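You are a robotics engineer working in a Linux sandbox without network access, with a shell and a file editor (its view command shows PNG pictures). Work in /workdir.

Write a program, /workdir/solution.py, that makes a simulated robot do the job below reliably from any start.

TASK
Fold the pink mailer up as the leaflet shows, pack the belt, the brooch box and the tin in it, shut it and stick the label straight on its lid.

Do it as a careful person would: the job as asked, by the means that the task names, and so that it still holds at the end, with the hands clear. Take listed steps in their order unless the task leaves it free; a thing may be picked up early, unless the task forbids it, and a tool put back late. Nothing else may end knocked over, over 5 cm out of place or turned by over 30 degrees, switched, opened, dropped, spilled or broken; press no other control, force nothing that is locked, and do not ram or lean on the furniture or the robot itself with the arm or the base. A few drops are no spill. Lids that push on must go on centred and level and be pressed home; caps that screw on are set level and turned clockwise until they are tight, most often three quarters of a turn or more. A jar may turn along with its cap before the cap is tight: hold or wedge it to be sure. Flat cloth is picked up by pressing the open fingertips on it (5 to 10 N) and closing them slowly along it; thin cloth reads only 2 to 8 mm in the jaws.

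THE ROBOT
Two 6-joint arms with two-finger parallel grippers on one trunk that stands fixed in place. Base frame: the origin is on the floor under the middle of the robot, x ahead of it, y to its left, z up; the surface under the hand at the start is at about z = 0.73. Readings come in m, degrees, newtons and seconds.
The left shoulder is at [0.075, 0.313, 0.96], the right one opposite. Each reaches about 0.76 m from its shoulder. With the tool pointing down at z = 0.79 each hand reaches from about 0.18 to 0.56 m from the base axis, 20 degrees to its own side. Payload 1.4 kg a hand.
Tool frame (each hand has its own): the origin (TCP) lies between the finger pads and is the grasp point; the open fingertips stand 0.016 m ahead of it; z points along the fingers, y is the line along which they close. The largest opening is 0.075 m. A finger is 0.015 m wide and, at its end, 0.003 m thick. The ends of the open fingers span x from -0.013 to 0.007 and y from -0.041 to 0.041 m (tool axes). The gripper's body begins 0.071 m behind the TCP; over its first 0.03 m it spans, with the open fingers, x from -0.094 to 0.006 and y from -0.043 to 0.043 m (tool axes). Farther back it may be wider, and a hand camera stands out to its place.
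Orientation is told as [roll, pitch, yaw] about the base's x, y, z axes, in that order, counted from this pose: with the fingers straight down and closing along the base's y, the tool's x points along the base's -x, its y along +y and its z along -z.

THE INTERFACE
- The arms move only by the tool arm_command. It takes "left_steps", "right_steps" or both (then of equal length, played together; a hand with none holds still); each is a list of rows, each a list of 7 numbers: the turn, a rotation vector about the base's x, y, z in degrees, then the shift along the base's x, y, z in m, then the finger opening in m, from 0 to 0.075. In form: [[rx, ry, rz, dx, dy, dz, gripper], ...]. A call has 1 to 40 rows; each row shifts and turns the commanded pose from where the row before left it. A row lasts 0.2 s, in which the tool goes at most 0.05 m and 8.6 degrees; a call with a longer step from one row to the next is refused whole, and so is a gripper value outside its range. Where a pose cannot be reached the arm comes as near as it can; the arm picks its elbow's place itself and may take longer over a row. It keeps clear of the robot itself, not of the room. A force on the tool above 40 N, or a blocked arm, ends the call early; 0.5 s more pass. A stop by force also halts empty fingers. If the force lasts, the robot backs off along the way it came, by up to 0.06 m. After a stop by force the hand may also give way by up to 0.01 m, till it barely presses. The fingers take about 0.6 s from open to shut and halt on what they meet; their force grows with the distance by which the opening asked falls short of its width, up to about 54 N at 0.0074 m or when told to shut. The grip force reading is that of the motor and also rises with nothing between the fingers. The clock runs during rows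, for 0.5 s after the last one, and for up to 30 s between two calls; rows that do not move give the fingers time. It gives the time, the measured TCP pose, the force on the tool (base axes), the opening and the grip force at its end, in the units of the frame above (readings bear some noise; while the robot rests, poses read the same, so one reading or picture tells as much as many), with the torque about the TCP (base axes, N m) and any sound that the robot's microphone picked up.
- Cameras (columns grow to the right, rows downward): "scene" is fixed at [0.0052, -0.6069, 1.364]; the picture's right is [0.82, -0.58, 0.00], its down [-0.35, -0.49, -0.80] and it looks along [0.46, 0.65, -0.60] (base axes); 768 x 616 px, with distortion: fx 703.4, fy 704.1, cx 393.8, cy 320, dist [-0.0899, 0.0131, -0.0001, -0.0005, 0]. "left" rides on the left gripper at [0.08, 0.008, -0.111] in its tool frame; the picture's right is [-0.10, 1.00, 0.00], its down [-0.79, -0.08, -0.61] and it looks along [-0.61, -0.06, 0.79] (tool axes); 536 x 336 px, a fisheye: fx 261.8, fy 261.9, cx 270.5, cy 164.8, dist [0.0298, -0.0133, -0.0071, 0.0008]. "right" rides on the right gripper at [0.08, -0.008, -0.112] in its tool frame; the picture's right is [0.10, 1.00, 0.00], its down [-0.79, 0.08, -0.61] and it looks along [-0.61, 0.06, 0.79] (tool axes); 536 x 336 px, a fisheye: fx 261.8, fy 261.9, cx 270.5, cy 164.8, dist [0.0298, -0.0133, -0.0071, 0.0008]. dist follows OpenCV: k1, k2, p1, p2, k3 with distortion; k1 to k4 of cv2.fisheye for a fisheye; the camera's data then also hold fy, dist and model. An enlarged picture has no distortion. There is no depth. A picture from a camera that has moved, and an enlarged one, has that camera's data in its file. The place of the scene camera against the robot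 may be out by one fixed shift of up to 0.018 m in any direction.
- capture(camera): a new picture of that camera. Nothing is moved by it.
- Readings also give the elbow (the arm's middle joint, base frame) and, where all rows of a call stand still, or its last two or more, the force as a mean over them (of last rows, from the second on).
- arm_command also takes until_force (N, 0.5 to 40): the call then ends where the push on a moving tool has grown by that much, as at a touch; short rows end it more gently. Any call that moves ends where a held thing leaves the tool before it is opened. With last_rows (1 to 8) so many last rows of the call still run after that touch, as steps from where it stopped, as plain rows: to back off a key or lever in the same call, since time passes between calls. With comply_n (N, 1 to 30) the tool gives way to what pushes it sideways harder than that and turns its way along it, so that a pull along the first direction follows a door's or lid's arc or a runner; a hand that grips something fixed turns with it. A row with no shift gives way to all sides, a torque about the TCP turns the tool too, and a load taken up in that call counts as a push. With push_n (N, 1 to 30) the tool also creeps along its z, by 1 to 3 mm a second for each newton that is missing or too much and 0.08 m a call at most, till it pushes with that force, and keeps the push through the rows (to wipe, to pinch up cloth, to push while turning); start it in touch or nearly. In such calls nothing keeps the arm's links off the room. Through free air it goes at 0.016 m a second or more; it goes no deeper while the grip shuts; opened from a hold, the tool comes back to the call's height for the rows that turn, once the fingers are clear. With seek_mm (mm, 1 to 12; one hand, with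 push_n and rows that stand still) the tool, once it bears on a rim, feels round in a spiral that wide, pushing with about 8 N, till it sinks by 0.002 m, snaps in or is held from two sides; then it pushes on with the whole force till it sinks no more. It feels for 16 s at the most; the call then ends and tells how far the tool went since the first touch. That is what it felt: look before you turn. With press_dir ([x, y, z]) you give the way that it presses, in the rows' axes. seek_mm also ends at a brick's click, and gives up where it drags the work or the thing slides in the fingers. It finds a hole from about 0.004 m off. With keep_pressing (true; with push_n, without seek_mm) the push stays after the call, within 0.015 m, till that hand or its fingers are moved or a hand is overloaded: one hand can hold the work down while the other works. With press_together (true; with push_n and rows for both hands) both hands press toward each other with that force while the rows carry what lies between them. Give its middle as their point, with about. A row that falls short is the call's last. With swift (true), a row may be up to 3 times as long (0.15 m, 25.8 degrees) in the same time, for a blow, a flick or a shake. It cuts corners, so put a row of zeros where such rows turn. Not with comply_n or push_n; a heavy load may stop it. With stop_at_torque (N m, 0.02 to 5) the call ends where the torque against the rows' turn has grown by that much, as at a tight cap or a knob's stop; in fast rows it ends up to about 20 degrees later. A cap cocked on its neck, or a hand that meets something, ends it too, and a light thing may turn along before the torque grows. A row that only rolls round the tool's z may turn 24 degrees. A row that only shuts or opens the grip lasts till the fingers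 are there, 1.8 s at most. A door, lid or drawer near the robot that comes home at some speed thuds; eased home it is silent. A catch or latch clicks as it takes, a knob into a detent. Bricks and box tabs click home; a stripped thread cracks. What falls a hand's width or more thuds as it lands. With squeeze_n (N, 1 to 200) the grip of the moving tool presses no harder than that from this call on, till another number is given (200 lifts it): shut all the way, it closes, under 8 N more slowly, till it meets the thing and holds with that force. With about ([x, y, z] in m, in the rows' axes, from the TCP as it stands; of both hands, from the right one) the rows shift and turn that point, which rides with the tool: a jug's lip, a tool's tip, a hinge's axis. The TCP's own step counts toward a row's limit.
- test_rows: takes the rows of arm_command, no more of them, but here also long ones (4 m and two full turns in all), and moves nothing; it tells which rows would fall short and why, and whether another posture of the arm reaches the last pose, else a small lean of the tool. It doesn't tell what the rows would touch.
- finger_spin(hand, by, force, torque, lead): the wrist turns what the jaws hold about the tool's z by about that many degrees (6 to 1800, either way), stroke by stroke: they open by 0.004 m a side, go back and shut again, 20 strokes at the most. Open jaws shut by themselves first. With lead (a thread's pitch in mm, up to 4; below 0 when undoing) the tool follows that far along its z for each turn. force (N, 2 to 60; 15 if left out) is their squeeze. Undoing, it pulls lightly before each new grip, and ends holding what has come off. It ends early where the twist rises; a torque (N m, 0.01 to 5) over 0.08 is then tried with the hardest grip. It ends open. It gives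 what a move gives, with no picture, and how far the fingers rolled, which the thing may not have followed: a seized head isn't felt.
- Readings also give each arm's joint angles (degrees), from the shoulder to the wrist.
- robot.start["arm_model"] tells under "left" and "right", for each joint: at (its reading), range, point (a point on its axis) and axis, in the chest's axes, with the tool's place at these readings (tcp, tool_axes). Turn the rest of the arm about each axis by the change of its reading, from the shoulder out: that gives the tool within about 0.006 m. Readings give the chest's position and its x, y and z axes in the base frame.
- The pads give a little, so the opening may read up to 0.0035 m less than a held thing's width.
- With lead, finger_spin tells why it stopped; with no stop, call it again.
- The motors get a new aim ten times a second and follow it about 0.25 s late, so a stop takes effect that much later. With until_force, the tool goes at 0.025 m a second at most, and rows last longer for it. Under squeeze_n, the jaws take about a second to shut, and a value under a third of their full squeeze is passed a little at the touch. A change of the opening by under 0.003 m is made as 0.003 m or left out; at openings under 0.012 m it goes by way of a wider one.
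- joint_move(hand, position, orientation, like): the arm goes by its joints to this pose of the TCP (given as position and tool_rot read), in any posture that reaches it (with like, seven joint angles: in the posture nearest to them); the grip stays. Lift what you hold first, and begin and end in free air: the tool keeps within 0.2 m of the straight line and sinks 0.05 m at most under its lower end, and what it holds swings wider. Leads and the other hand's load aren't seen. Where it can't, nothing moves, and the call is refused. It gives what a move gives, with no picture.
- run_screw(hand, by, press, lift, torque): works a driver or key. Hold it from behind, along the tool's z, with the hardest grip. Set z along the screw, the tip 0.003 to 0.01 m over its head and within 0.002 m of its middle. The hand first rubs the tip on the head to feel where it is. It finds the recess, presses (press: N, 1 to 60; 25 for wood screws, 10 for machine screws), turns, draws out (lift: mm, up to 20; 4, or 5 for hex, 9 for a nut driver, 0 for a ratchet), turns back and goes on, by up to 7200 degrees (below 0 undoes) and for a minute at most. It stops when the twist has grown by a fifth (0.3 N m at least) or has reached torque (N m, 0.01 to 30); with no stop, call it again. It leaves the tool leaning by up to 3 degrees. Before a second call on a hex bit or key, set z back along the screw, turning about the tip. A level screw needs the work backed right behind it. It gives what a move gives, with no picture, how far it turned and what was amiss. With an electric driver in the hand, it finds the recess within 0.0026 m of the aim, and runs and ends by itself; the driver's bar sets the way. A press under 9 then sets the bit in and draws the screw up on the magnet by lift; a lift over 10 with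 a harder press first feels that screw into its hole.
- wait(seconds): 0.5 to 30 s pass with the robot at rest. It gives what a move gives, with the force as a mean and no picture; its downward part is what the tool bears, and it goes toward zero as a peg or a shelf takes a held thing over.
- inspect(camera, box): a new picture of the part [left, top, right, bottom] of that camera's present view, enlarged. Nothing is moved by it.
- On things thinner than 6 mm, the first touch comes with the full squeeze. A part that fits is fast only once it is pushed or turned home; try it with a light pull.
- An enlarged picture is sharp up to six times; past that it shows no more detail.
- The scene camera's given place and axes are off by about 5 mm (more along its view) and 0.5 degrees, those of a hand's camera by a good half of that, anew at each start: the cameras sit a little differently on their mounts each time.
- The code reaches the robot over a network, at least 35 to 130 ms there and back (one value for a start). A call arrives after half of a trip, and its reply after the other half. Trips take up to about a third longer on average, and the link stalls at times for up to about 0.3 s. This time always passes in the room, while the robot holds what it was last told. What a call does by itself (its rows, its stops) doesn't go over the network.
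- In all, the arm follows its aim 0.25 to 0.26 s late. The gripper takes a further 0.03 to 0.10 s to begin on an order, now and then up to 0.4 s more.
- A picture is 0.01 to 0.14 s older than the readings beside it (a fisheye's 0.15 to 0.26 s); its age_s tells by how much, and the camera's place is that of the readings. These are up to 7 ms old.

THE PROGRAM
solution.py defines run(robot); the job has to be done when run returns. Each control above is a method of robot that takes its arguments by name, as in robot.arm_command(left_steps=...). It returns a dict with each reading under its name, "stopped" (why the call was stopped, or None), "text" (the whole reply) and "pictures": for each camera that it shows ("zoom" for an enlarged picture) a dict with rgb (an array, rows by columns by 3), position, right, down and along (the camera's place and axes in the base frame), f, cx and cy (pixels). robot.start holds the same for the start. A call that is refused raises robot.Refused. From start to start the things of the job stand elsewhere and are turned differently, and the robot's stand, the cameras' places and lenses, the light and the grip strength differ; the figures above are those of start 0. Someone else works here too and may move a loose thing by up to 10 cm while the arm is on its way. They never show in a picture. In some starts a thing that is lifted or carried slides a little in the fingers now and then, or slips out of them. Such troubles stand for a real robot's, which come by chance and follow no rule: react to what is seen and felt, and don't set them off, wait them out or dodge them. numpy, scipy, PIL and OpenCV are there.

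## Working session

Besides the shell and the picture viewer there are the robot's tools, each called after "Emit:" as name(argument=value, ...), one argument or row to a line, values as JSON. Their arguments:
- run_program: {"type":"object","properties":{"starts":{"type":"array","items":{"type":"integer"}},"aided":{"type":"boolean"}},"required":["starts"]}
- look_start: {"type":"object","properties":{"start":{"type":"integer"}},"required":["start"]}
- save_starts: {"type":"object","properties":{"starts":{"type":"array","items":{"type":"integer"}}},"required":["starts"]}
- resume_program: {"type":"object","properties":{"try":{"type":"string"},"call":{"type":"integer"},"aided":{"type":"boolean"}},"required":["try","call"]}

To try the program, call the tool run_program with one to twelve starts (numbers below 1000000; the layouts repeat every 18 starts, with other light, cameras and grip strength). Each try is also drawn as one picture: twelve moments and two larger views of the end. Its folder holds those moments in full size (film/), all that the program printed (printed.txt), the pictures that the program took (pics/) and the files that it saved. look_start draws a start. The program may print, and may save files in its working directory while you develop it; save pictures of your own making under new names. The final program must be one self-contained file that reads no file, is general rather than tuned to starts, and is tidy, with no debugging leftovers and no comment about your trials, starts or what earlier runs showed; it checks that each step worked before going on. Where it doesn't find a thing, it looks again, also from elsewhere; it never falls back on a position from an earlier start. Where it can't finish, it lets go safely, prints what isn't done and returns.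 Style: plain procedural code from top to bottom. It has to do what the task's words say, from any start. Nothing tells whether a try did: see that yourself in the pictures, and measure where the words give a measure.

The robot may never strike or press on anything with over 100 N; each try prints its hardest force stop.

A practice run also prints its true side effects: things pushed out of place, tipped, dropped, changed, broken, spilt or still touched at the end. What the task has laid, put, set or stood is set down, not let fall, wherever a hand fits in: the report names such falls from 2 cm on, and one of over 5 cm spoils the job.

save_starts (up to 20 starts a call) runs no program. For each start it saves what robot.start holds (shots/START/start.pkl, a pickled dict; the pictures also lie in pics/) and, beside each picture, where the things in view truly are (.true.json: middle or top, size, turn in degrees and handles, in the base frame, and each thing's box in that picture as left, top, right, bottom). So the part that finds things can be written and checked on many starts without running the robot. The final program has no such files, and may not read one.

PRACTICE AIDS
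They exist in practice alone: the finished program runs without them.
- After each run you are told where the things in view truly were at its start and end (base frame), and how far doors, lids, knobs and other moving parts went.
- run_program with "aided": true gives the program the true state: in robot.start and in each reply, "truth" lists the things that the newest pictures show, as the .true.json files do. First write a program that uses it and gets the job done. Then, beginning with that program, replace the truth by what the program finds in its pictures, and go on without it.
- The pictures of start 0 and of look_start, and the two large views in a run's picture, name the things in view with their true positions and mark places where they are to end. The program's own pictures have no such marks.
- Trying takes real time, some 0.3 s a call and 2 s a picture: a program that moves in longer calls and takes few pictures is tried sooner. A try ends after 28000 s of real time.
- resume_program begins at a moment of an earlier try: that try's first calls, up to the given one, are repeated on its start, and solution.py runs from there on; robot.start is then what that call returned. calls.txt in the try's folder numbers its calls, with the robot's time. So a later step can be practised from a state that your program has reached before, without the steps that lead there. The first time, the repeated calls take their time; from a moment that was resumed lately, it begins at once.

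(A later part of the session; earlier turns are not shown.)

View /workdir/tmp/b3.png

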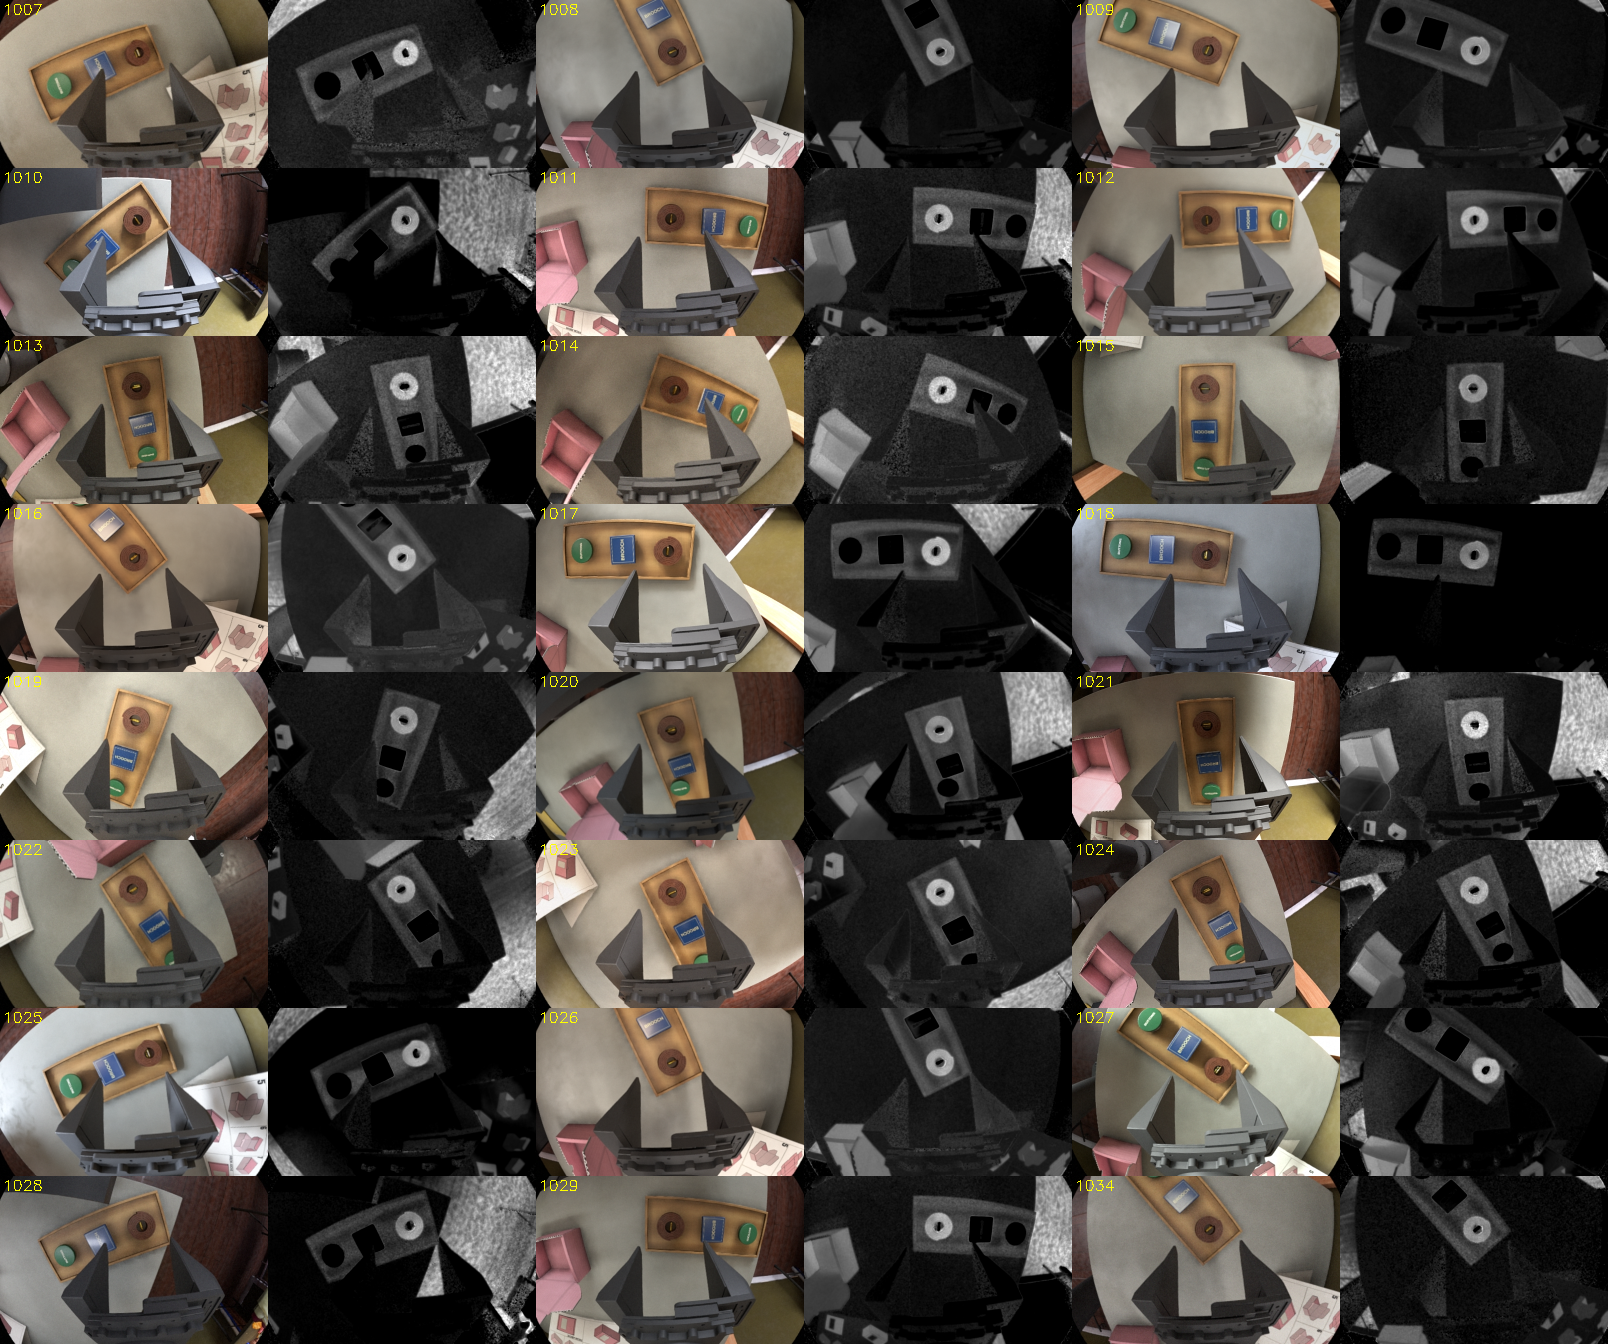

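Emit:
run_program(
  starts=[1030,1031,1032,1033,1035,1036,1039,1040,1041,1043,1045,1046],
  aided=false,
)

```text
start 1030: the program ran to its end; ended at 2198 s after 1755 calls; force stops 1, the hardest at 40 N; side effects: none; picture: runs/110_start1030/film.png
truly, at the start (base frame, m): pink mailer middle [0.344, -0.044, 0.731], turned -98.0 degrees; belt middle [0.441, 0.3, 0.744], turned -43.0 degrees; pink mailer inside top [0.348, -0.044, 0.733], turned -98.0 degrees; brooch box middle [0.495, 0.359, 0.744], turned -39.0 degrees; tin middle [0.55, 0.417, 0.744], turned -43.0 degrees; label middle [0.395, -0.343, 0.805], turned -86.0 degrees; pink mailer front wall middle [0.261, -0.033, 0.731], turned to 0.0 degrees (shut 90.0, open 0.0); pink mailer left front ear middle [0.277, 0.075, 0.731], turned to -0.0 degrees (shut 90.0, open 0.0); pink mailer right front ear middle [0.247, -0.14, 0.731], turned to -0.0 degrees (shut 90.0, open 0.0); pink mailer left outer wall middle [0.36, 0.074, 0.731], turned to -0.0 degrees (shut 90.0, open 0.0); pink mailer right outer wall middle [0.328, -0.162, 0.731], turned to -0.0 degrees (shut 90.0, open 0.0); pink mailer back wall middle [0.428, -0.055, 0.731], turned to -0.0 degrees (shut 90.0, open 0.0); pink mailer left wall top middle [0.365, 0.108, 0.731], turned to 0.0 degrees (shut 90.0, open 0.0); pink mailer right wall top middle [0.324, -0.195, 0.731], turned to 0.0 degrees (shut 90.0, open 0.0); pink mailer left back ear middle [0.441, 0.053, 0.731], turned to 0.0 degrees (shut 90.0, open 0.0); pink mailer right back ear middle [0.412, -0.163, 0.731], turned to 0.0 degrees (shut 90.0, open 0.0)
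truly, at the end (base frame, m): pink mailer middle [0.379, -0.004, 0.731], turned -78.0 degrees; label middle [0.387, -0.028, 0.792], turned -78.0 degrees; label feeder middle [0.44, -0.34, 0.767], turned -86.0 degrees; order tray middle [0.495, 0.359, 0.736], turned -43.0 degrees; pink mailer left wall top middle [0.361, 0.079, 0.793], turned to 87.6 degrees (shut 90.0, open 0.0); pink mailer right wall top middle [0.397, -0.088, 0.793], turned to 90.2 degrees (shut 90.0, open 0.0); pink mailer left outer wall middle [0.36, 0.082, 0.762], turned to 89.5 degrees (shut 90.0, open 0.0); pink mailer left inner wall middle [0.362, 0.075, 0.763], turned to 91.8 degrees (shut 90.0, open 0.0); pink mailer right outer wall middle [0.398, -0.091, 0.762], turned to 89.5 degrees (shut 90.0, open 0.0); pink mailer left lid wing middle [0.364, 0.07, 0.768], turned to 93.7 degrees (shut 90.0, open 0.0); pink mailer right inner wall middle [0.396, -0.084, 0.763], turned to 89.1 degrees (shut 90.0, open 0.0); pink mailer right lid wing middle [0.396, -0.077, 0.768], turned to 95.8 degrees (shut 90.0, open 0.0); pink mailer front wall middle [0.326, -0.016, 0.762], turned to 89.3 degrees (shut 90.0, open 0.0); pink mailer lid middle [0.379, -0.004, 0.79], turned to 91.4 degrees (shut 90.0, open 0.0); yellow t-shirt middle [0.585, -0.525, 0.736], its own corners (two of the hem, then the upper outer ends) [[0.419, -0.649, 0.732], [0.751, -0.649, 0.732], [0.654, -0.546, 0.735], [0.516, -0.541, 0.735]], the middle of its top edge [0.585, -0.625, 0.736], 51% lying open
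truly, parts that move: pink mailer front wall turns from 90 (shut) to 0 (open) degrees: 0 at the start, 0 to 140.7 on the way, 89.3 at the end; pink mailer left front ear turns from 90 (shut) to 0 (open) degrees: -0 at the start, -12 to 160 on the way, 89.5 at the end; pink mailer right front ear turns from 90 (shut) to 0 (open) degrees: -0 at the start, -12 to 160.4 on the way, 89.5 at the end; pink mailer left outer wall turns from 90 (shut) to 0 (open) degrees: -0 at the start, -0 to 90.7 on the way, 89.5 at the end; pink mailer right outer wall turns from 90 (shut) to 0 (open) degrees: -0 at the start, -0 to 90.4 on the way, 89.5 at the end; pink mailer back wall turns from 90 (shut) to 0 (open) degrees: -0 at the start, -0 to 142.3 on the way, 91.1 at the end; pink mailer left wall top turns from 90 (shut) to 0 (open) degrees: 0 at the start, -0.3 to 91.1 on the way, 87.6 at the end; pink mailer right wall top turns from 90 (shut) to 0 (open) degrees: 0 at the start, -0.1 to 98.3 on the way, 90.2 at the end
The mailer is folded, packed, shut and labelled.

start 1031: the program ran to its end; ended at 2232 s after 1802 calls; force stops 1, the hardest at 40 N; side effects: none; picture: runs/110_start1031/film.png
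truly, at the start (base frame, m): pink mailer middle [0.41, -0.113, 0.731], turned -86.0 degrees; belt middle [0.373, 0.278, 0.744], turned -96.0 degrees; pink mailer inside top [0.414, -0.113, 0.733], turned -86.0 degrees; brooch box middle [0.452, 0.27, 0.744], turned -92.0 degrees; tin middle [0.532, 0.262, 0.744], turned -96.0 degrees; label middle [0.438, -0.447, 0.805], turned -64.0 degrees; pink mailer right front ear middle [0.335, -0.227, 0.731], turned to -0.0 degrees (shut 90.0, open 0.0); pink mailer front wall middle [0.326, -0.119, 0.731], turned to 0.0 degrees (shut 90.0, open 0.0); pink mailer right outer wall middle [0.418, -0.232, 0.731], turned to -0.0 degrees (shut 90.0, open 0.0); pink mailer right wall top middle [0.421, -0.266, 0.731], turned to 0.0 degrees (shut 90.0, open 0.0); pink mailer right inner wall middle [0.423, -0.299, 0.731], turned to 0.0 degrees (shut 90.0, open 0.0); pink mailer right back ear middle [0.5, -0.216, 0.731], turned to 0.0 degrees (shut 90.0, open 0.0); pink mailer back wall middle [0.495, -0.107, 0.731], turned to -0.0 degrees (shut 90.0, open 0.0); pink mailer left front ear middle [0.32, -0.011, 0.731], turned to -0.0 degrees (shut 90.0, open 0.0); pink mailer left outer wall middle [0.402, 0.005, 0.731], turned to -0.0 degrees (shut 90.0, open 0.0); pink mailer left wall top middle [0.4, 0.039, 0.731], turned to 0.0 degrees (shut 90.0, open 0.0)
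truly, at the end (base frame, m): label middle [0.386, -0.009, 0.792], turned -78.0 degrees; label feeder middle [0.479, -0.427, 0.767], turned -64.0 degrees; order tray middle [0.452, 0.27, 0.736], turned -96.0 degrees; pink mailer left wall top middle [0.36, 0.102, 0.793], turned to 88.8 degrees (shut 90.0, open 0.0); pink mailer left outer wall middle [0.36, 0.105, 0.762], turned to 89.5 degrees (shut 90.0, open 0.0); pink mailer left inner wall middle [0.361, 0.098, 0.763], turned to 90.5 degrees (shut 90.0, open 0.0); pink mailer right wall top middle [0.397, -0.065, 0.793], turned to 90.0 degrees (shut 90.0, open 0.0); pink mailer right outer wall middle [0.397, -0.068, 0.762], turned to 89.5 degrees (shut 90.0, open 0.0); pink mailer right inner wall middle [0.396, -0.061, 0.763], turned to 89.3 degrees (shut 90.0, open 0.0); pink mailer right lid wing middle [0.396, -0.056, 0.768], turned to 92.1 degrees (shut 90.0, open 0.0); pink mailer lid middle [0.379, 0.018, 0.79], turned to 91.4 degrees (shut 90.0, open 0.0); pink mailer front wall middle [0.325, 0.007, 0.762], turned to 89.3 degrees (shut 90.0, open 0.0); pink mailer back wall middle [0.431, 0.03, 0.762], turned to 91.1 degrees (shut 90.0, open 0.0)
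truly, parts that move: pink mailer right front ear turns from 90 (shut) to 0 (open) degrees: -0 at the start, -17.8 to 160.7 on the way, 89.5 at the end; pink mailer front wall turns from 90 (shut) to 0 (open) degrees: 0 at the start, 0 to 142.8 on the way, 89.3 at the end; pink mailer right outer wall turns from 90 (shut) to 0 (open) degrees: -0 at the start, -0 to 90.4 on the way, 89.5 at the end; pink mailer right wall top turns from 90 (shut) to 0 (open) degrees: 0 at the start, -0.3 to 98.4 on the way, 90 at the end; pink mailer right inner wall turns from 90 (shut) to 0 (open) degrees: 0 at the start, 0 to 108 on the way, 89.3 at the end; pink mailer right back ear turns from 90 (shut) to 0 (open) degrees: 0 at the start, -10.2 to 152.2 on the way, 89.5 at the end; pink mailer back wall turns from 90 (shut) to 0 (open) degrees: -0 at the start, -0 to 141.1 on the way, 91.1 at the end; pink mailer left front ear turns from 90 (shut) to 0 (open) degrees: -0 at the start, -17.8 to 156 on the way, 89.5 at the end
The mailer is folded, packed, shut and labelled.

start 1032: the program ran to its end; ended at 2106 s after 1611 calls; force stops 0; side effects: none; picture: runs/110_start1032/film.png
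truly, at the start (base frame, m): pink mailer middle [0.333, -0.042, 0.731], turned -52.0 degrees; belt middle [0.44, 0.28, 0.744], turned -64.0 degrees; pink mailer inside top [0.336, -0.04, 0.733], turned -52.0 degrees; brooch box middle [0.512, 0.315, 0.744], turned -60.0 degrees; tin middle [0.584, 0.35, 0.744], turned -64.0 degrees; label middle [0.377, -0.314, 0.805], turned -119.0 degrees; pink mailer front wall middle [0.266, -0.094, 0.731], turned to 0.0 degrees (shut 90.0, open 0.0); pink mailer left front ear middle [0.201, -0.007, 0.731], turned to -0.0 degrees (shut 90.0, open 0.0); pink mailer left outer wall middle [0.26, 0.052, 0.731], turned to -0.0 degrees (shut 90.0, open 0.0); pink mailer right front ear middle [0.334, -0.179, 0.731], turned to -0.0 degrees (shut 90.0, open 0.0); pink mailer left wall top middle [0.239, 0.079, 0.731], turned to 0.0 degrees (shut 90.0, open 0.0); pink mailer back wall middle [0.4, 0.01, 0.731], turned to -0.0 degrees (shut 90.0, open 0.0); pink mailer right outer wall middle [0.406, -0.136, 0.731], turned to -0.0 degrees (shut 90.0, open 0.0); pink mailer left back ear middle [0.332, 0.095, 0.731], turned to 0.0 degrees (shut 90.0, open 0.0); pink mailer left inner wall middle [0.219, 0.105, 0.731], turned to 0.0 degrees (shut 90.0, open 0.0); pink mailer right wall top middle [0.426, -0.163, 0.731], turned to 0.0 degrees (shut 90.0, open 0.0)
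truly, at the end (base frame, m): label middle [0.355, -0.015, 0.792], turned -90.0 degrees; label feeder middle [0.416, -0.336, 0.767], turned -119.0 degrees; pink mailer left wall top middle [0.357, 0.091, 0.793], turned to 88.4 degrees (shut 90.0, open 0.0); pink mailer right wall top middle [0.352, -0.079, 0.793], turned to 88.9 degrees (shut 90.0, open 0.0); order tray middle [0.512, 0.315, 0.736], turned -64.0 degrees; pink mailer left outer wall middle [0.357, 0.094, 0.762], turned to 89.5 degrees (shut 90.0, open 0.0); pink mailer right outer wall middle [0.352, -0.083, 0.762], turned to 89.5 degrees (shut 90.0, open 0.0); pink mailer left inner wall middle [0.357, 0.087, 0.763], turned to 90.9 degrees (shut 90.0, open 0.0); pink mailer left lid wing middle [0.357, 0.083, 0.768], turned to 89.0 degrees (shut 90.0, open 0.0); pink mailer right inner wall middle [0.352, -0.076, 0.763], turned to 90.4 degrees (shut 90.0, open 0.0); yellow t-shirt middle [0.535, -0.525, 0.736], its own corners (two of the hem, then the upper outer ends) [[0.369, -0.649, 0.732], [0.701, -0.649, 0.732], [0.604, -0.546, 0.735], [0.466, -0.541, 0.735]], the middle of its top edge [0.535, -0.625, 0.736], 51% lying open; pink mailer front wall middle [0.3, 0.007, 0.762], turned to 89.3 degrees (shut 90.0, open 0.0); pink mailer lid middle [0.355, 0.006, 0.79], turned to 91.4 degrees (shut 90.0, open 0.0); pink mailer tuck flap middle [0.303, 0.007, 0.761], turned to 88.2 degrees (shut 90.0, open 0.0)
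truly, parts that move: pink mailer front wall turns from 90 (shut) to 0 (open) degrees: 0 at the start, 0 to 141.4 on the way, 89.3 at the end; pink mailer left front ear turns from 90 (shut) to 0 (open) degrees: -0 at the start, -13.5 to 160.7 on the way, 89.5 at the end; pink mailer left outer wall turns from 90 (shut) to 0 (open) degrees: -0 at the start, -0.4 to 90.6 on the way, 89.5 at the end; pink mailer right front ear turns from 90 (shut) to 0 (open) degrees: -0 at the start, -13.5 to 160.6 on the way, 89.5 at the end; pink mailer left wall top turns from 90 (shut) to 0 (open) degrees: 0 at the start, 0 to 92 on the way, 88.4 at the end; pink mailer back wall turns from 90 (shut) to 0 (open) degrees: -0 at the start, -0 to 141.3 on the way, 91.1 at the end; pink mailer right outer wall turns from 90 (shut) to 0 (open) degrees: -0 at the start, -0 to 90.4 on the way, 89.5 at the end; pink mailer left back ear turns from 90 (shut) to 0 (open) degrees: 0 at the start, -10.5 to 150.1 on the way, 89.5 at the end
The mailer is folded, packed, shut and labelled.

start 1033: the program ran to its end; ended at 2113 s after 1705 calls; force stops 0; side effects: none; picture: runs/110_start1033/film.png
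truly, at the start (base frame, m): pink mailer middle [0.461, -0.117, 0.731], turned -95.0 degrees; belt middle [0.618, 0.167, 0.744], turned -1.0 degrees; pink mailer inside top [0.465, -0.118, 0.733], turned -95.0 degrees; brooch box middle [0.619, 0.247, 0.744], turned 3.0 degrees; tin middle [0.62, 0.327, 0.744], turned -1.0 degrees; label middle [0.489, -0.442, 0.805], turned -93.0 degrees; pink mailer right inner wall middle [0.445, -0.303, 0.731], turned to 0.0 degrees (shut 90.0, open 0.0); label feeder middle [0.534, -0.445, 0.767], turned -93.0 degrees; pink mailer right front ear middle [0.369, -0.219, 0.731], turned to -0.0 degrees (shut 90.0, open 0.0); pink mailer right wall top middle [0.448, -0.27, 0.731], turned to 0.0 degrees (shut 90.0, open 0.0); pink mailer right outer wall middle [0.451, -0.236, 0.731], turned to -0.0 degrees (shut 90.0, open 0.0); pink mailer right back ear middle [0.535, -0.233, 0.731], turned to 0.0 degrees (shut 90.0, open 0.0); pink mailer front wall middle [0.377, -0.11, 0.731], turned to 0.0 degrees (shut 90.0, open 0.0)
truly, at the end (base frame, m): label middle [0.408, -0.042, 0.792], turned -93.0 degrees; label feeder middle [0.534, -0.445, 0.767], turned -93.0 degrees; pink mailer right wall top middle [0.402, -0.104, 0.792], turned to 90.6 degrees (shut 90.0, open 0.0); pink mailer right outer wall middle [0.401, -0.107, 0.762], turned to 89.5 degrees (shut 90.0, open 0.0); pink mailer right inner wall middle [0.402, -0.1, 0.762], turned to 88.7 degrees (shut 90.0, open 0.0); pink mailer right lid wing middle [0.403, -0.096, 0.768], turned to 89.7 degrees (shut 90.0, open 0.0); pink mailer left wall top middle [0.412, 0.066, 0.793], turned to 87.6 degrees (shut 90.0, open 0.0); pink mailer left outer wall middle [0.412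, 0.069, 0.762], turned to 89.5 degrees (shut 90.0, open 0.0); pink mailer left inner wall middle [0.412, 0.062, 0.763], turned to 91.8 degrees (shut 90.0, open 0.0); pink mailer left lid wing middle [0.413, 0.057, 0.768], turned to 91.2 degrees (shut 90.0, open 0.0); pink mailer front wall middle [0.353, -0.016, 0.762], turned to 89.3 degrees (shut 90.0, open 0.0); pink mailer lid middle [0.407, -0.019, 0.79], turned to 91.4 degrees (shut 90.0, open 0.0)
truly, parts that move: pink mailer right inner wall turns from 90 (shut) to 0 (open) degrees: 0 at the start, 0 to 103.2 on the way, 88.7 at the end; pink mailer right front ear turns from 90 (shut) to 0 (open) degrees: -0 at the start, -7.6 to 160.6 on the way, 89.5 at the end; pink mailer right wall top turns from 90 (shut) to 0 (open) degrees: 0 at the start, -0.1 to 98.5 on the way, 90.6 at the end; pink mailer right outer wall turns from 90 (shut) to 0 (open) degrees: -0 at the start, -0.1 to 90.4 on the way, 89.5 at the end; pink mailer right back ear turns from 90 (shut) to 0 (open) degrees: 0 at the start, -12.8 to 153.1 on the way, 89.5 at the end; pink mailer front wall turns from 90 (shut) to 0 (open) degrees: 0 at the start, 0 to 138.6 on the way, 89.3 at the end; pink mailer left inner wall turns from 90 (shut) to 0 (open) degrees: 0 at the start, 0 to 109.5 on the way, 91.8 at the end; pink mailer left front ear turns from 90 (shut) to 0 (open) degrees: -0 at the start, -7.6 to 160 on the way, 89.5 at the end
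The mailer is folded, packed, shut and labelled.

start 1035: the program ran to its end; ended at 2467 s after 1913 calls; force stops 1, the hardest at 40 N; side effects: none; picture: runs/110_start1035/film.png
truly, at the start (base frame, m): pink mailer middle [0.297, -0.024, 0.731], turned -96.0 degrees; belt middle [0.456, 0.426, 0.744], turned 131.0 degrees; pink mailer inside top [0.301, -0.025, 0.733], turned -96.0 degrees; brooch box middle [0.396, 0.373, 0.744], turned 135.0 degrees; tin middle [0.336, 0.32, 0.744], turned 131.0 degrees; label middle [0.39, -0.288, 0.805], turned -75.0 degrees; label feeder middle [0.433, -0.276, 0.767], turned -75.0 degrees; order tray middle [0.396, 0.373, 0.736], turned 131.0 degrees; pink mailer left inner wall middle [0.317, 0.161, 0.731], turned to 0.0 degrees (shut 90.0, open 0.0); pink mailer right inner wall middle [0.277, -0.209, 0.731], turned to 0.0 degrees (shut 90.0, open 0.0); pink mailer left wall top middle [0.313, 0.128, 0.731], turned to 0.0 degrees (shut 90.0, open 0.0); pink mailer right wall top middle [0.28, -0.176, 0.731], turned to 0.0 degrees (shut 90.0, open 0.0); pink mailer left outer wall middle [0.31, 0.094, 0.731], turned to -0.0 degrees (shut 90.0, open 0.0); pink mailer right outer wall middle [0.284, -0.143, 0.731], turned to -0.0 degrees (shut 90.0, open 0.0); pink mailer left front ear middle [0.226, 0.093, 0.731], turned to -0.0 degrees (shut 90.0, open 0.0); pink mailer left back ear middle [0.391, 0.075, 0.731], turned to 0.0 degrees (shut 90.0, open 0.0)
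truly, at the end (base frame, m): label middle [0.391, -0.018, 0.792], turned -78.0 degrees; order tray middle [0.396, 0.373, 0.736], turned 131.0 degrees; label feeder middle [0.433, -0.276, 0.767], turned -75.0 degrees; pink mailer left wall top middle [0.358, 0.093, 0.793], turned to 86.7 degrees (shut 90.0, open 0.0); pink mailer left outer wall middle [0.357, 0.096, 0.762], turned to 89.6 degrees (shut 90.0, open 0.0); pink mailer left inner wall middle [0.359, 0.089, 0.763], turned to 92.6 degrees (shut 90.0, open 0.0); pink mailer left lid wing middle [0.361, 0.085, 0.768], turned to 89.0 degrees (shut 90.0, open 0.0); pink mailer right wall top middle [0.397, -0.073, 0.793], turned to 89.9 degrees (shut 90.0, open 0.0); pink mailer right outer wall middle [0.398, -0.076, 0.762], turned to 89.5 degrees (shut 90.0, open 0.0); yellow t-shirt middle [0.535, -0.525, 0.736], its own corners (two of the hem, then the upper outer ends) [[0.369, -0.649, 0.732], [0.701, -0.649, 0.732], [0.604, -0.546, 0.735], [0.466, -0.541, 0.735]], the middle of its top edge [0.535, -0.625, 0.736], 51% lying open; pink mailer right inner wall middle [0.396, -0.069, 0.763], turned to 89.4 degrees (shut 90.0, open 0.0); pink mailer right lid wing middle [0.396, -0.065, 0.768], turned to 91.0 degrees (shut 90.0, open 0.0); pink mailer lid middle [0.378, 0.01, 0.79], turned to 91.4 degrees (shut 90.0, open 0.0); pink mailer front wall middle [0.325, -0.003, 0.762], turned to 89.3 degrees (shut 90.0, open 0.0); pink mailer back wall middle [0.43, 0.022, 0.762], turned to 91.1 degrees (shut 90.0, open 0.0)
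truly, parts that move: pink mailer left inner wall turns from 90 (shut) to 0 (open) degrees: 0 at the start, 0 to 105.8 on the way, 92.6 at the end; pink mailer right inner wall turns from 90 (shut) to 0 (open) degrees: 0 at the start, 0 to 108.4 on the way, 89.4 at the end; pink mailer left wall top turns from 90 (shut) to 0 (open) degrees: 0 at the start, -0.1 to 88.7 on the way, 86.7 at the end; pink mailer right wall top turns from 90 (shut) to 0 (open) degrees: 0 at the start, -0.2 to 98.6 on the way, 89.9 at the end; pink mailer left outer wall turns from 90 (shut) to 0 (open) degrees: -0 at the start, -0 to 90.6 on the way, 89.6 at the end; pink mailer right outer wall turns from 90 (shut) to 0 (open) degrees: -0 at the start, -1.5 to 90.4 on the way, 89.5 at the end; pink mailer left front ear turns from 90 (shut) to 0 (open) degrees: -0 at the start, -8.4 to 160.4 on the way, 89.5 at the end; pink mailer left back ear turns from 90 (shut) to 0 (open) degrees: 0 at the start, -4.8 to 152.9 on the way, 89.5 at the end
The mailer is folded, packed, shut and labelled.

start 1036: the program ran to its end; ended at 2186 s after 1719 calls; force stops 0; side effects: none; picture: runs/110_start1036/film.png
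truly, at the start (base frame, m): pink mailer middle [0.33, -0.008, 0.731], turned -109.0 degrees; belt middle [0.605, 0.311, 0.744], turned 79.0 degrees; pink mailer inside top [0.334, -0.009, 0.733], turned -109.0 degrees; brooch box middle [0.526, 0.326, 0.744], turned 83.0 degrees; tin middle [0.448, 0.341, 0.744], turned 79.0 degrees; label middle [0.421, -0.247, 0.805], turned -110.0 degrees; pink mailer front wall middle [0.25, 0.02, 0.731], turned to 0.0 degrees (shut 90.0, open 0.0); pink mailer right front ear middle [0.215, -0.083, 0.731], turned to -0.0 degrees (shut 90.0, open 0.0); pink mailer right outer wall middle [0.29, -0.12, 0.731], turned to -0.0 degrees (shut 90.0, open 0.0); pink mailer right wall top middle [0.279, -0.152, 0.731], turned to 0.0 degrees (shut 90.0, open 0.0); pink mailer left front ear middle [0.287, 0.123, 0.731], turned to -0.0 degrees (shut 90.0, open 0.0); pink mailer back wall middle [0.41, -0.036, 0.731], turned to -0.0 degrees (shut 90.0, open 0.0); pink mailer right back ear middle [0.372, -0.138, 0.731], turned to 0.0 degrees (shut 90.0, open 0.0); pink mailer right inner wall middle [0.268, -0.183, 0.731], turned to 0.0 degrees (shut 90.0, open 0.0); pink mailer left outer wall middle [0.369, 0.105, 0.731], turned to -0.0 degrees (shut 90.0, open 0.0); pink mailer left wall top middle [0.38, 0.137, 0.731], turned to 0.0 degrees (shut 90.0, open 0.0)
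truly, at the end (base frame, m): label middle [0.361, -0.037, 0.792], turned -89.0 degrees; label feeder middle [0.464, -0.262, 0.767], turned -110.0 degrees; pink mailer right wall top middle [0.36, -0.102, 0.793], turned to 90.2 degrees (shut 90.0, open 0.0); order tray middle [0.526, 0.326, 0.736], turned 79.0 degrees; pink mailer left wall top middle [0.359, 0.069, 0.793], turned to 88.1 degrees (shut 90.0, open 0.0); pink mailer right outer wall middle [0.36, -0.105, 0.762], turned to 89.5 degrees (shut 90.0, open 0.0); pink mailer right inner wall middle [0.36, -0.098, 0.763], turned to 89.2 degrees (shut 90.0, open 0.0); pink mailer right lid wing middle [0.361, -0.093, 0.768], turned to 90.9 degrees (shut 90.0, open 0.0); pink mailer left outer wall middle [0.359, 0.072, 0.762], turned to 89.5 degrees (shut 90.0, open 0.0); pink mailer left inner wall middle [0.359, 0.065, 0.763], turned to 91.2 degrees (shut 90.0, open 0.0); pink mailer left lid wing middle [0.36, 0.06, 0.768], turned to 92.6 degrees (shut 90.0, open 0.0); pink mailer front wall middle [0.305, -0.017, 0.762], turned to 89.3 degrees (shut 90.0, open 0.0); pink mailer lid middle [0.36, -0.016, 0.79], turned to 91.4 degrees (shut 90.0, open 0.0); pink mailer tuck flap middle [0.308, -0.017, 0.761], turned to 88.2 degrees (shut 90.0, open 0.0); yellow t-shirt middle [0.585, -0.525, 0.736], its own corners (two of the hem, then the upper outer ends) [[0.419, -0.649, 0.732], [0.751, -0.649, 0.732], [0.654, -0.546, 0.735], [0.516, -0.541, 0.735]], the middle of its top edge [0.585, -0.625, 0.736], 51% lying open
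truly, parts that move: pink mailer front wall turns from 90 (shut) to 0 (open) degrees: 0 at the start, 0 to 139.1 on the way, 89.3 at the end; pink mailer right front ear turns from 90 (shut) to 0 (open) degrees: -0 at the start, -8.6 to 160.7 on the way, 89.5 at the end; pink mailer right outer wall turns from 90 (shut) to 0 (open) degrees: -0 at the start, -1.5 to 90.4 on the way, 89.5 at the end; pink mailer right wall top turns from 90 (shut) to 0 (open) degrees: 0 at the start, -0.5 to 98.2 on the way, 90.2 at the end; pink mailer left front ear turns from 90 (shut) to 0 (open) degrees: -0 at the start, -8.6 to 157.4 on the way, 89.5 at the end; pink mailer back wall turns from 90 (shut) to 0 (open) degrees: -0 at the start, -0 to 142.1 on the way, 91.1 at the end; pink mailer right back ear turns from 90 (shut) to 0 (open) degrees: 0 at the start, -12.3 to 143.7 on the way, 89.5 at the end; pink mailer right inner wall turns from 90 (shut) to 0 (open) degrees: 0 at the start, 0 to 110.5 on the way, 89.2 at the end
The mailer is folded, packed, shut and labelled.

start 1039: the program ran to its end; ended at 2102 s after 1683 calls; force stops 0; side effects: none; picture: runs/110_start1039/film.png
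truly, at the start (base frame, m): pink mailer middle [0.347, -0.066, 0.731], turned -88.0 degrees; belt middle [0.309, 0.276, 0.744], turned -87.0 degrees; pink mailer inside top [0.351, -0.066, 0.733], turned -88.0 degrees; brooch box middle [0.389, 0.281, 0.744], turned -83.0 degrees; tin middle [0.469, 0.285, 0.744], turned -87.0 degrees; label middle [0.414, -0.302, 0.805], turned -121.0 degrees; order tray middle [0.389, 0.281, 0.736], turned -87.0 degrees; pink mailer left inner wall middle [0.342, 0.12, 0.731], turned to 0.0 degrees (shut 90.0, open 0.0); pink mailer front wall middle [0.263, -0.068, 0.731], turned to 0.0 degrees (shut 90.0, open 0.0); pink mailer left wall top middle [0.343, 0.087, 0.731], turned to 0.0 degrees (shut 90.0, open 0.0); pink mailer left front ear middle [0.261, 0.041, 0.731], turned to -0.0 degrees (shut 90.0, open 0.0); pink mailer right front ear middle [0.267, -0.177, 0.731], turned to -0.0 degrees (shut 90.0, open 0.0); pink mailer left outer wall middle [0.344, 0.053, 0.731], turned to -0.0 degrees (shut 90.0, open 0.0); pink mailer left back ear middle [0.427, 0.045, 0.731], turned to 0.0 degrees (shut 90.0, open 0.0); pink mailer right outer wall middle [0.35, -0.185, 0.731], turned to -0.0 degrees (shut 90.0, open 0.0); pink mailer back wall middle [0.432, -0.064, 0.731], turned to -0.0 degrees (shut 90.0, open 0.0)
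truly, at the end (base frame, m): label middle [0.374, -0.036, 0.792], turned -93.0 degrees; order tray middle [0.389, 0.281, 0.736], turned -87.0 degrees; label feeder middle [0.453, -0.326, 0.767], turned -121.0 degrees; pink mailer right wall top middle [0.373, -0.1, 0.792], turned to 90.6 degrees (shut 90.0, open 0.0); pink mailer right outer wall middle [0.373, -0.103, 0.762], turned to 89.5 degrees (shut 90.0, open 0.0); pink mailer right inner wall middle [0.373, -0.096, 0.762], turned to 88.7 degrees (shut 90.0, open 0.0); pink mailer right lid wing middle [0.374, -0.092, 0.768], turned to 89.0 degrees (shut 90.0, open 0.0); pink mailer left wall top middle [0.381, 0.07, 0.793], turned to 87.6 degrees (shut 90.0, open 0.0); pink mailer left outer wall middle [0.381, 0.074, 0.762], turned to 89.5 degrees (shut 90.0, open 0.0); pink mailer left inner wall middle [0.381, 0.067, 0.763], turned to 91.7 degrees (shut 90.0, open 0.0); pink mailer left lid wing middle [0.381, 0.062, 0.768], turned to 91.9 degrees (shut 90.0, open 0.0); pink mailer lid middle [0.377, -0.015, 0.79], turned to 91.3 degrees (shut 90.0, open 0.0); pink mailer front wall middle [0.322, -0.012, 0.762], turned to 89.2 degrees (shut 90.0, open 0.0); pink mailer tuck flap middle [0.325, -0.012, 0.761], turned to 88.2 degrees (shut 90.0, open 0.0); pink mailer back wall middle [0.43, -0.017, 0.762], turned to 91.2 degrees (shut 90.0, open 0.0)
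truly, parts that move: pink mailer left inner wall turns from 90 (shut) to 0 (open) degrees: 0 at the start, 0 to 108.3 on the way, 91.7 at the end; pink mailer front wall turns from 90 (shut) to 0 (open) degrees: 0 at the start, 0 to 138.9 on the way, 89.2 at the end; pink mailer left wall top turns from 90 (shut) to 0 (open) degrees: 0 at the start, -0.1 to 89.3 on the way, 87.6 at the end; pink mailer left front ear turns from 90 (shut) to 0 (open) degrees: -0 at the start, -8.3 to 160.8 on the way, 89.5 at the end; pink mailer right front ear turns from 90 (shut) to 0 (open) degrees: -0 at the start, -8.3 to 159.9 on the way, 89.5 at the end; pink mailer left outer wall turns from 90 (shut) to 0 (open) degrees: -0 at the start, -0.4 to 90.5 on the way, 89.5 at the end; pink mailer left back ear turns from 90 (shut) to 0 (open) degrees: 0 at the start, -12.4 to 153 on the way, 89.5 at the end; pink mailer right outer wall turns from 90 (shut) to 0 (open) degrees: -0 at the start, -0 to 90.4 on the way, 89.5 at the end
The mailer is folded, packed, shut and labelled.

start 1040: the program ran to its end; ended at 2215 s after 1749 calls; force stops 0; side effects: none; picture: runs/110_start1040/film.png
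truly, at the start (base frame, m): pink mailer middle [0.433, -0.158, 0.731], turned -78.0 degrees; belt middle [0.397, 0.133, 0.744], turned 3.0 degrees; pink mailer inside top [0.437, -0.157, 0.733], turned -78.0 degrees; brooch box middle [0.393, 0.213, 0.744], turned 7.0 degrees; tin middle [0.389, 0.293, 0.744], turned 3.0 degrees; label middle [0.428, -0.461, 0.805], turned -113.0 degrees; pink mailer front wall middle [0.351, -0.176, 0.731], turned to 0.0 degrees (shut 90.0, open 0.0); pink mailer left front ear middle [0.329, -0.069, 0.731], turned to -0.0 degrees (shut 90.0, open 0.0); pink mailer right front ear middle [0.375, -0.282, 0.731], turned to -0.0 degrees (shut 90.0, open 0.0); pink mailer left outer wall middle [0.408, -0.042, 0.731], turned to -0.0 degrees (shut 90.0, open 0.0); pink mailer right outer wall middle [0.458, -0.275, 0.731], turned to -0.0 degrees (shut 90.0, open 0.0); pink mailer back wall middle [0.516, -0.141, 0.731], turned to -0.0 degrees (shut 90.0, open 0.0); pink mailer left wall top middle [0.401, -0.009, 0.731], turned to 0.0 degrees (shut 90.0, open 0.0); pink mailer left back ear middle [0.492, -0.035, 0.731], turned to 0.0 degrees (shut 90.0, open 0.0); pink mailer right wall top middle [0.465, -0.308, 0.731], turned to 0.0 degrees (shut 90.0, open 0.0); pink mailer left inner wall middle [0.394, 0.024, 0.731], turned to 0.0 degrees (shut 90.0, open 0.0)
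truly, at the end (base frame, m): label middle [0.367, -0.052, 0.792], turned -89.0 degrees; label feeder middle [0.469, -0.479, 0.767], turned -113.0 degrees; order tray middle [0.393, 0.213, 0.736], turned 3.0 degrees; pink mailer right wall top middle [0.368, -0.117, 0.793], turned to 90.1 degrees (shut 90.0, open 0.0); pink mailer right outer wall middle [0.368, -0.12, 0.762], turned to 89.5 degrees (shut 90.0, open 0.0); pink mailer right inner wall middle [0.368, -0.113, 0.763], turned to 89.2 degrees (shut 90.0, open 0.0); pink mailer right lid wing middle [0.369, -0.109, 0.768], turned to 90.4 degrees (shut 90.0, open 0.0); pink mailer left wall top middle [0.369, 0.053, 0.793], turned to 89.9 degrees (shut 90.0, open 0.0); pink mailer left outer wall middle [0.369, 0.057, 0.762], turned to 89.5 degrees (shut 90.0, open 0.0); pink mailer lid middle [0.369, -0.032, 0.79], turned to 91.5 degrees (shut 90.0, open 0.0); pink mailer front wall middle [0.314, -0.031, 0.762], turned to 89.4 degrees (shut 90.0, open 0.0); pink mailer left inner wall middle [0.369, 0.05, 0.763], turned to 89.5 degrees (shut 90.0, open 0.0); pink mailer left lid wing middle [0.37, 0.045, 0.768], turned to 89.9 degrees (shut 90.0, open 0.0); pink mailer back wall middle [0.422, -0.032, 0.762], turned to 91.1 degrees (shut 90.0, open 0.0)
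truly, parts that move: pink mailer front wall turns from 90 (shut) to 0 (open) degrees: 0 at the start, 0 to 143.4 on the way, 89.4 at the end; pink mailer left front ear turns from 90 (shut) to 0 (open) degrees: -0 at the start, -19.3 to 157.7 on the way, 89.5 at the end; pink mailer right front ear turns from 90 (shut) to 0 (open) degrees: -0 at the start, -19.3 to 159.1 on the way, 89.5 at the end; pink mailer left outer wall turns from 90 (shut) to 0 (open) degrees: -0 at the start, -0.7 to 90.5 on the way, 89.5 at the end; pink mailer right outer wall turns from 90 (shut) to 0 (open) degrees: -0 at the start, -0.1 to 90.4 on the way, 89.5 at the end; pink mailer back wall turns from 90 (shut) to 0 (open) degrees: -0 at the start, -0 to 140.3 on the way, 91.1 at the end; pink mailer left wall top turns from 90 (shut) to 0 (open) degrees: 0 at the start, 0 to 98.4 on the way, 89.9 at the end; pink mailer left back ear turns from 90 (shut) to 0 (open) degrees: 0 at the start, -8.4 to 162.9 on the way, 89.5 at the end
The mailer is folded, packed, shut and labelled.

start 1041: the program ran to its end; ended at 2119 s after 1732 calls; force stops 0; side effects: none; picture: runs/110_start1041/film.png
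truly, at the start (base frame, m): pink mailer middle [0.377, -0.116, 0.731], turned -81.0 degrees; belt middle [0.529, 0.12, 0.744], turned -4.0 degrees; pink mailer inside top [0.381, -0.115, 0.733], turned -81.0 degrees; brooch box middle [0.535, 0.2, 0.744], turned 0.0 degrees; tin middle [0.54, 0.279, 0.744], turned -4.0 degrees; label middle [0.462, -0.37, 0.805], turned -107.0 degrees; pink mailer right outer wall middle [0.397, -0.233, 0.731], turned to -0.0 degrees (shut 90.0, open 0.0); pink mailer right front ear middle [0.313, -0.237, 0.731], turned to -0.0 degrees (shut 90.0, open 0.0); pink mailer front wall middle [0.294, -0.129, 0.731], turned to 0.0 degrees (shut 90.0, open 0.0); pink mailer right wall top middle [0.402, -0.267, 0.731], turned to 0.0 degrees (shut 90.0, open 0.0); pink mailer left inner wall middle [0.347, 0.068, 0.731], turned to 0.0 degrees (shut 90.0, open 0.0); pink mailer right back ear middle [0.477, -0.209, 0.731], turned to 0.0 degrees (shut 90.0, open 0.0); pink mailer back wall middle [0.461, -0.102, 0.731], turned to -0.0 degrees (shut 90.0, open 0.0); pink mailer right inner wall middle [0.408, -0.299, 0.731], turned to 0.0 degrees (shut 90.0, open 0.0); pink mailer left wall top middle [0.352, 0.035, 0.731], turned to 0.0 degrees (shut 90.0, open 0.0); pink mailer left outer wall middle [0.358, 0.002, 0.731], turned to -0.0 degrees (shut 90.0, open 0.0)
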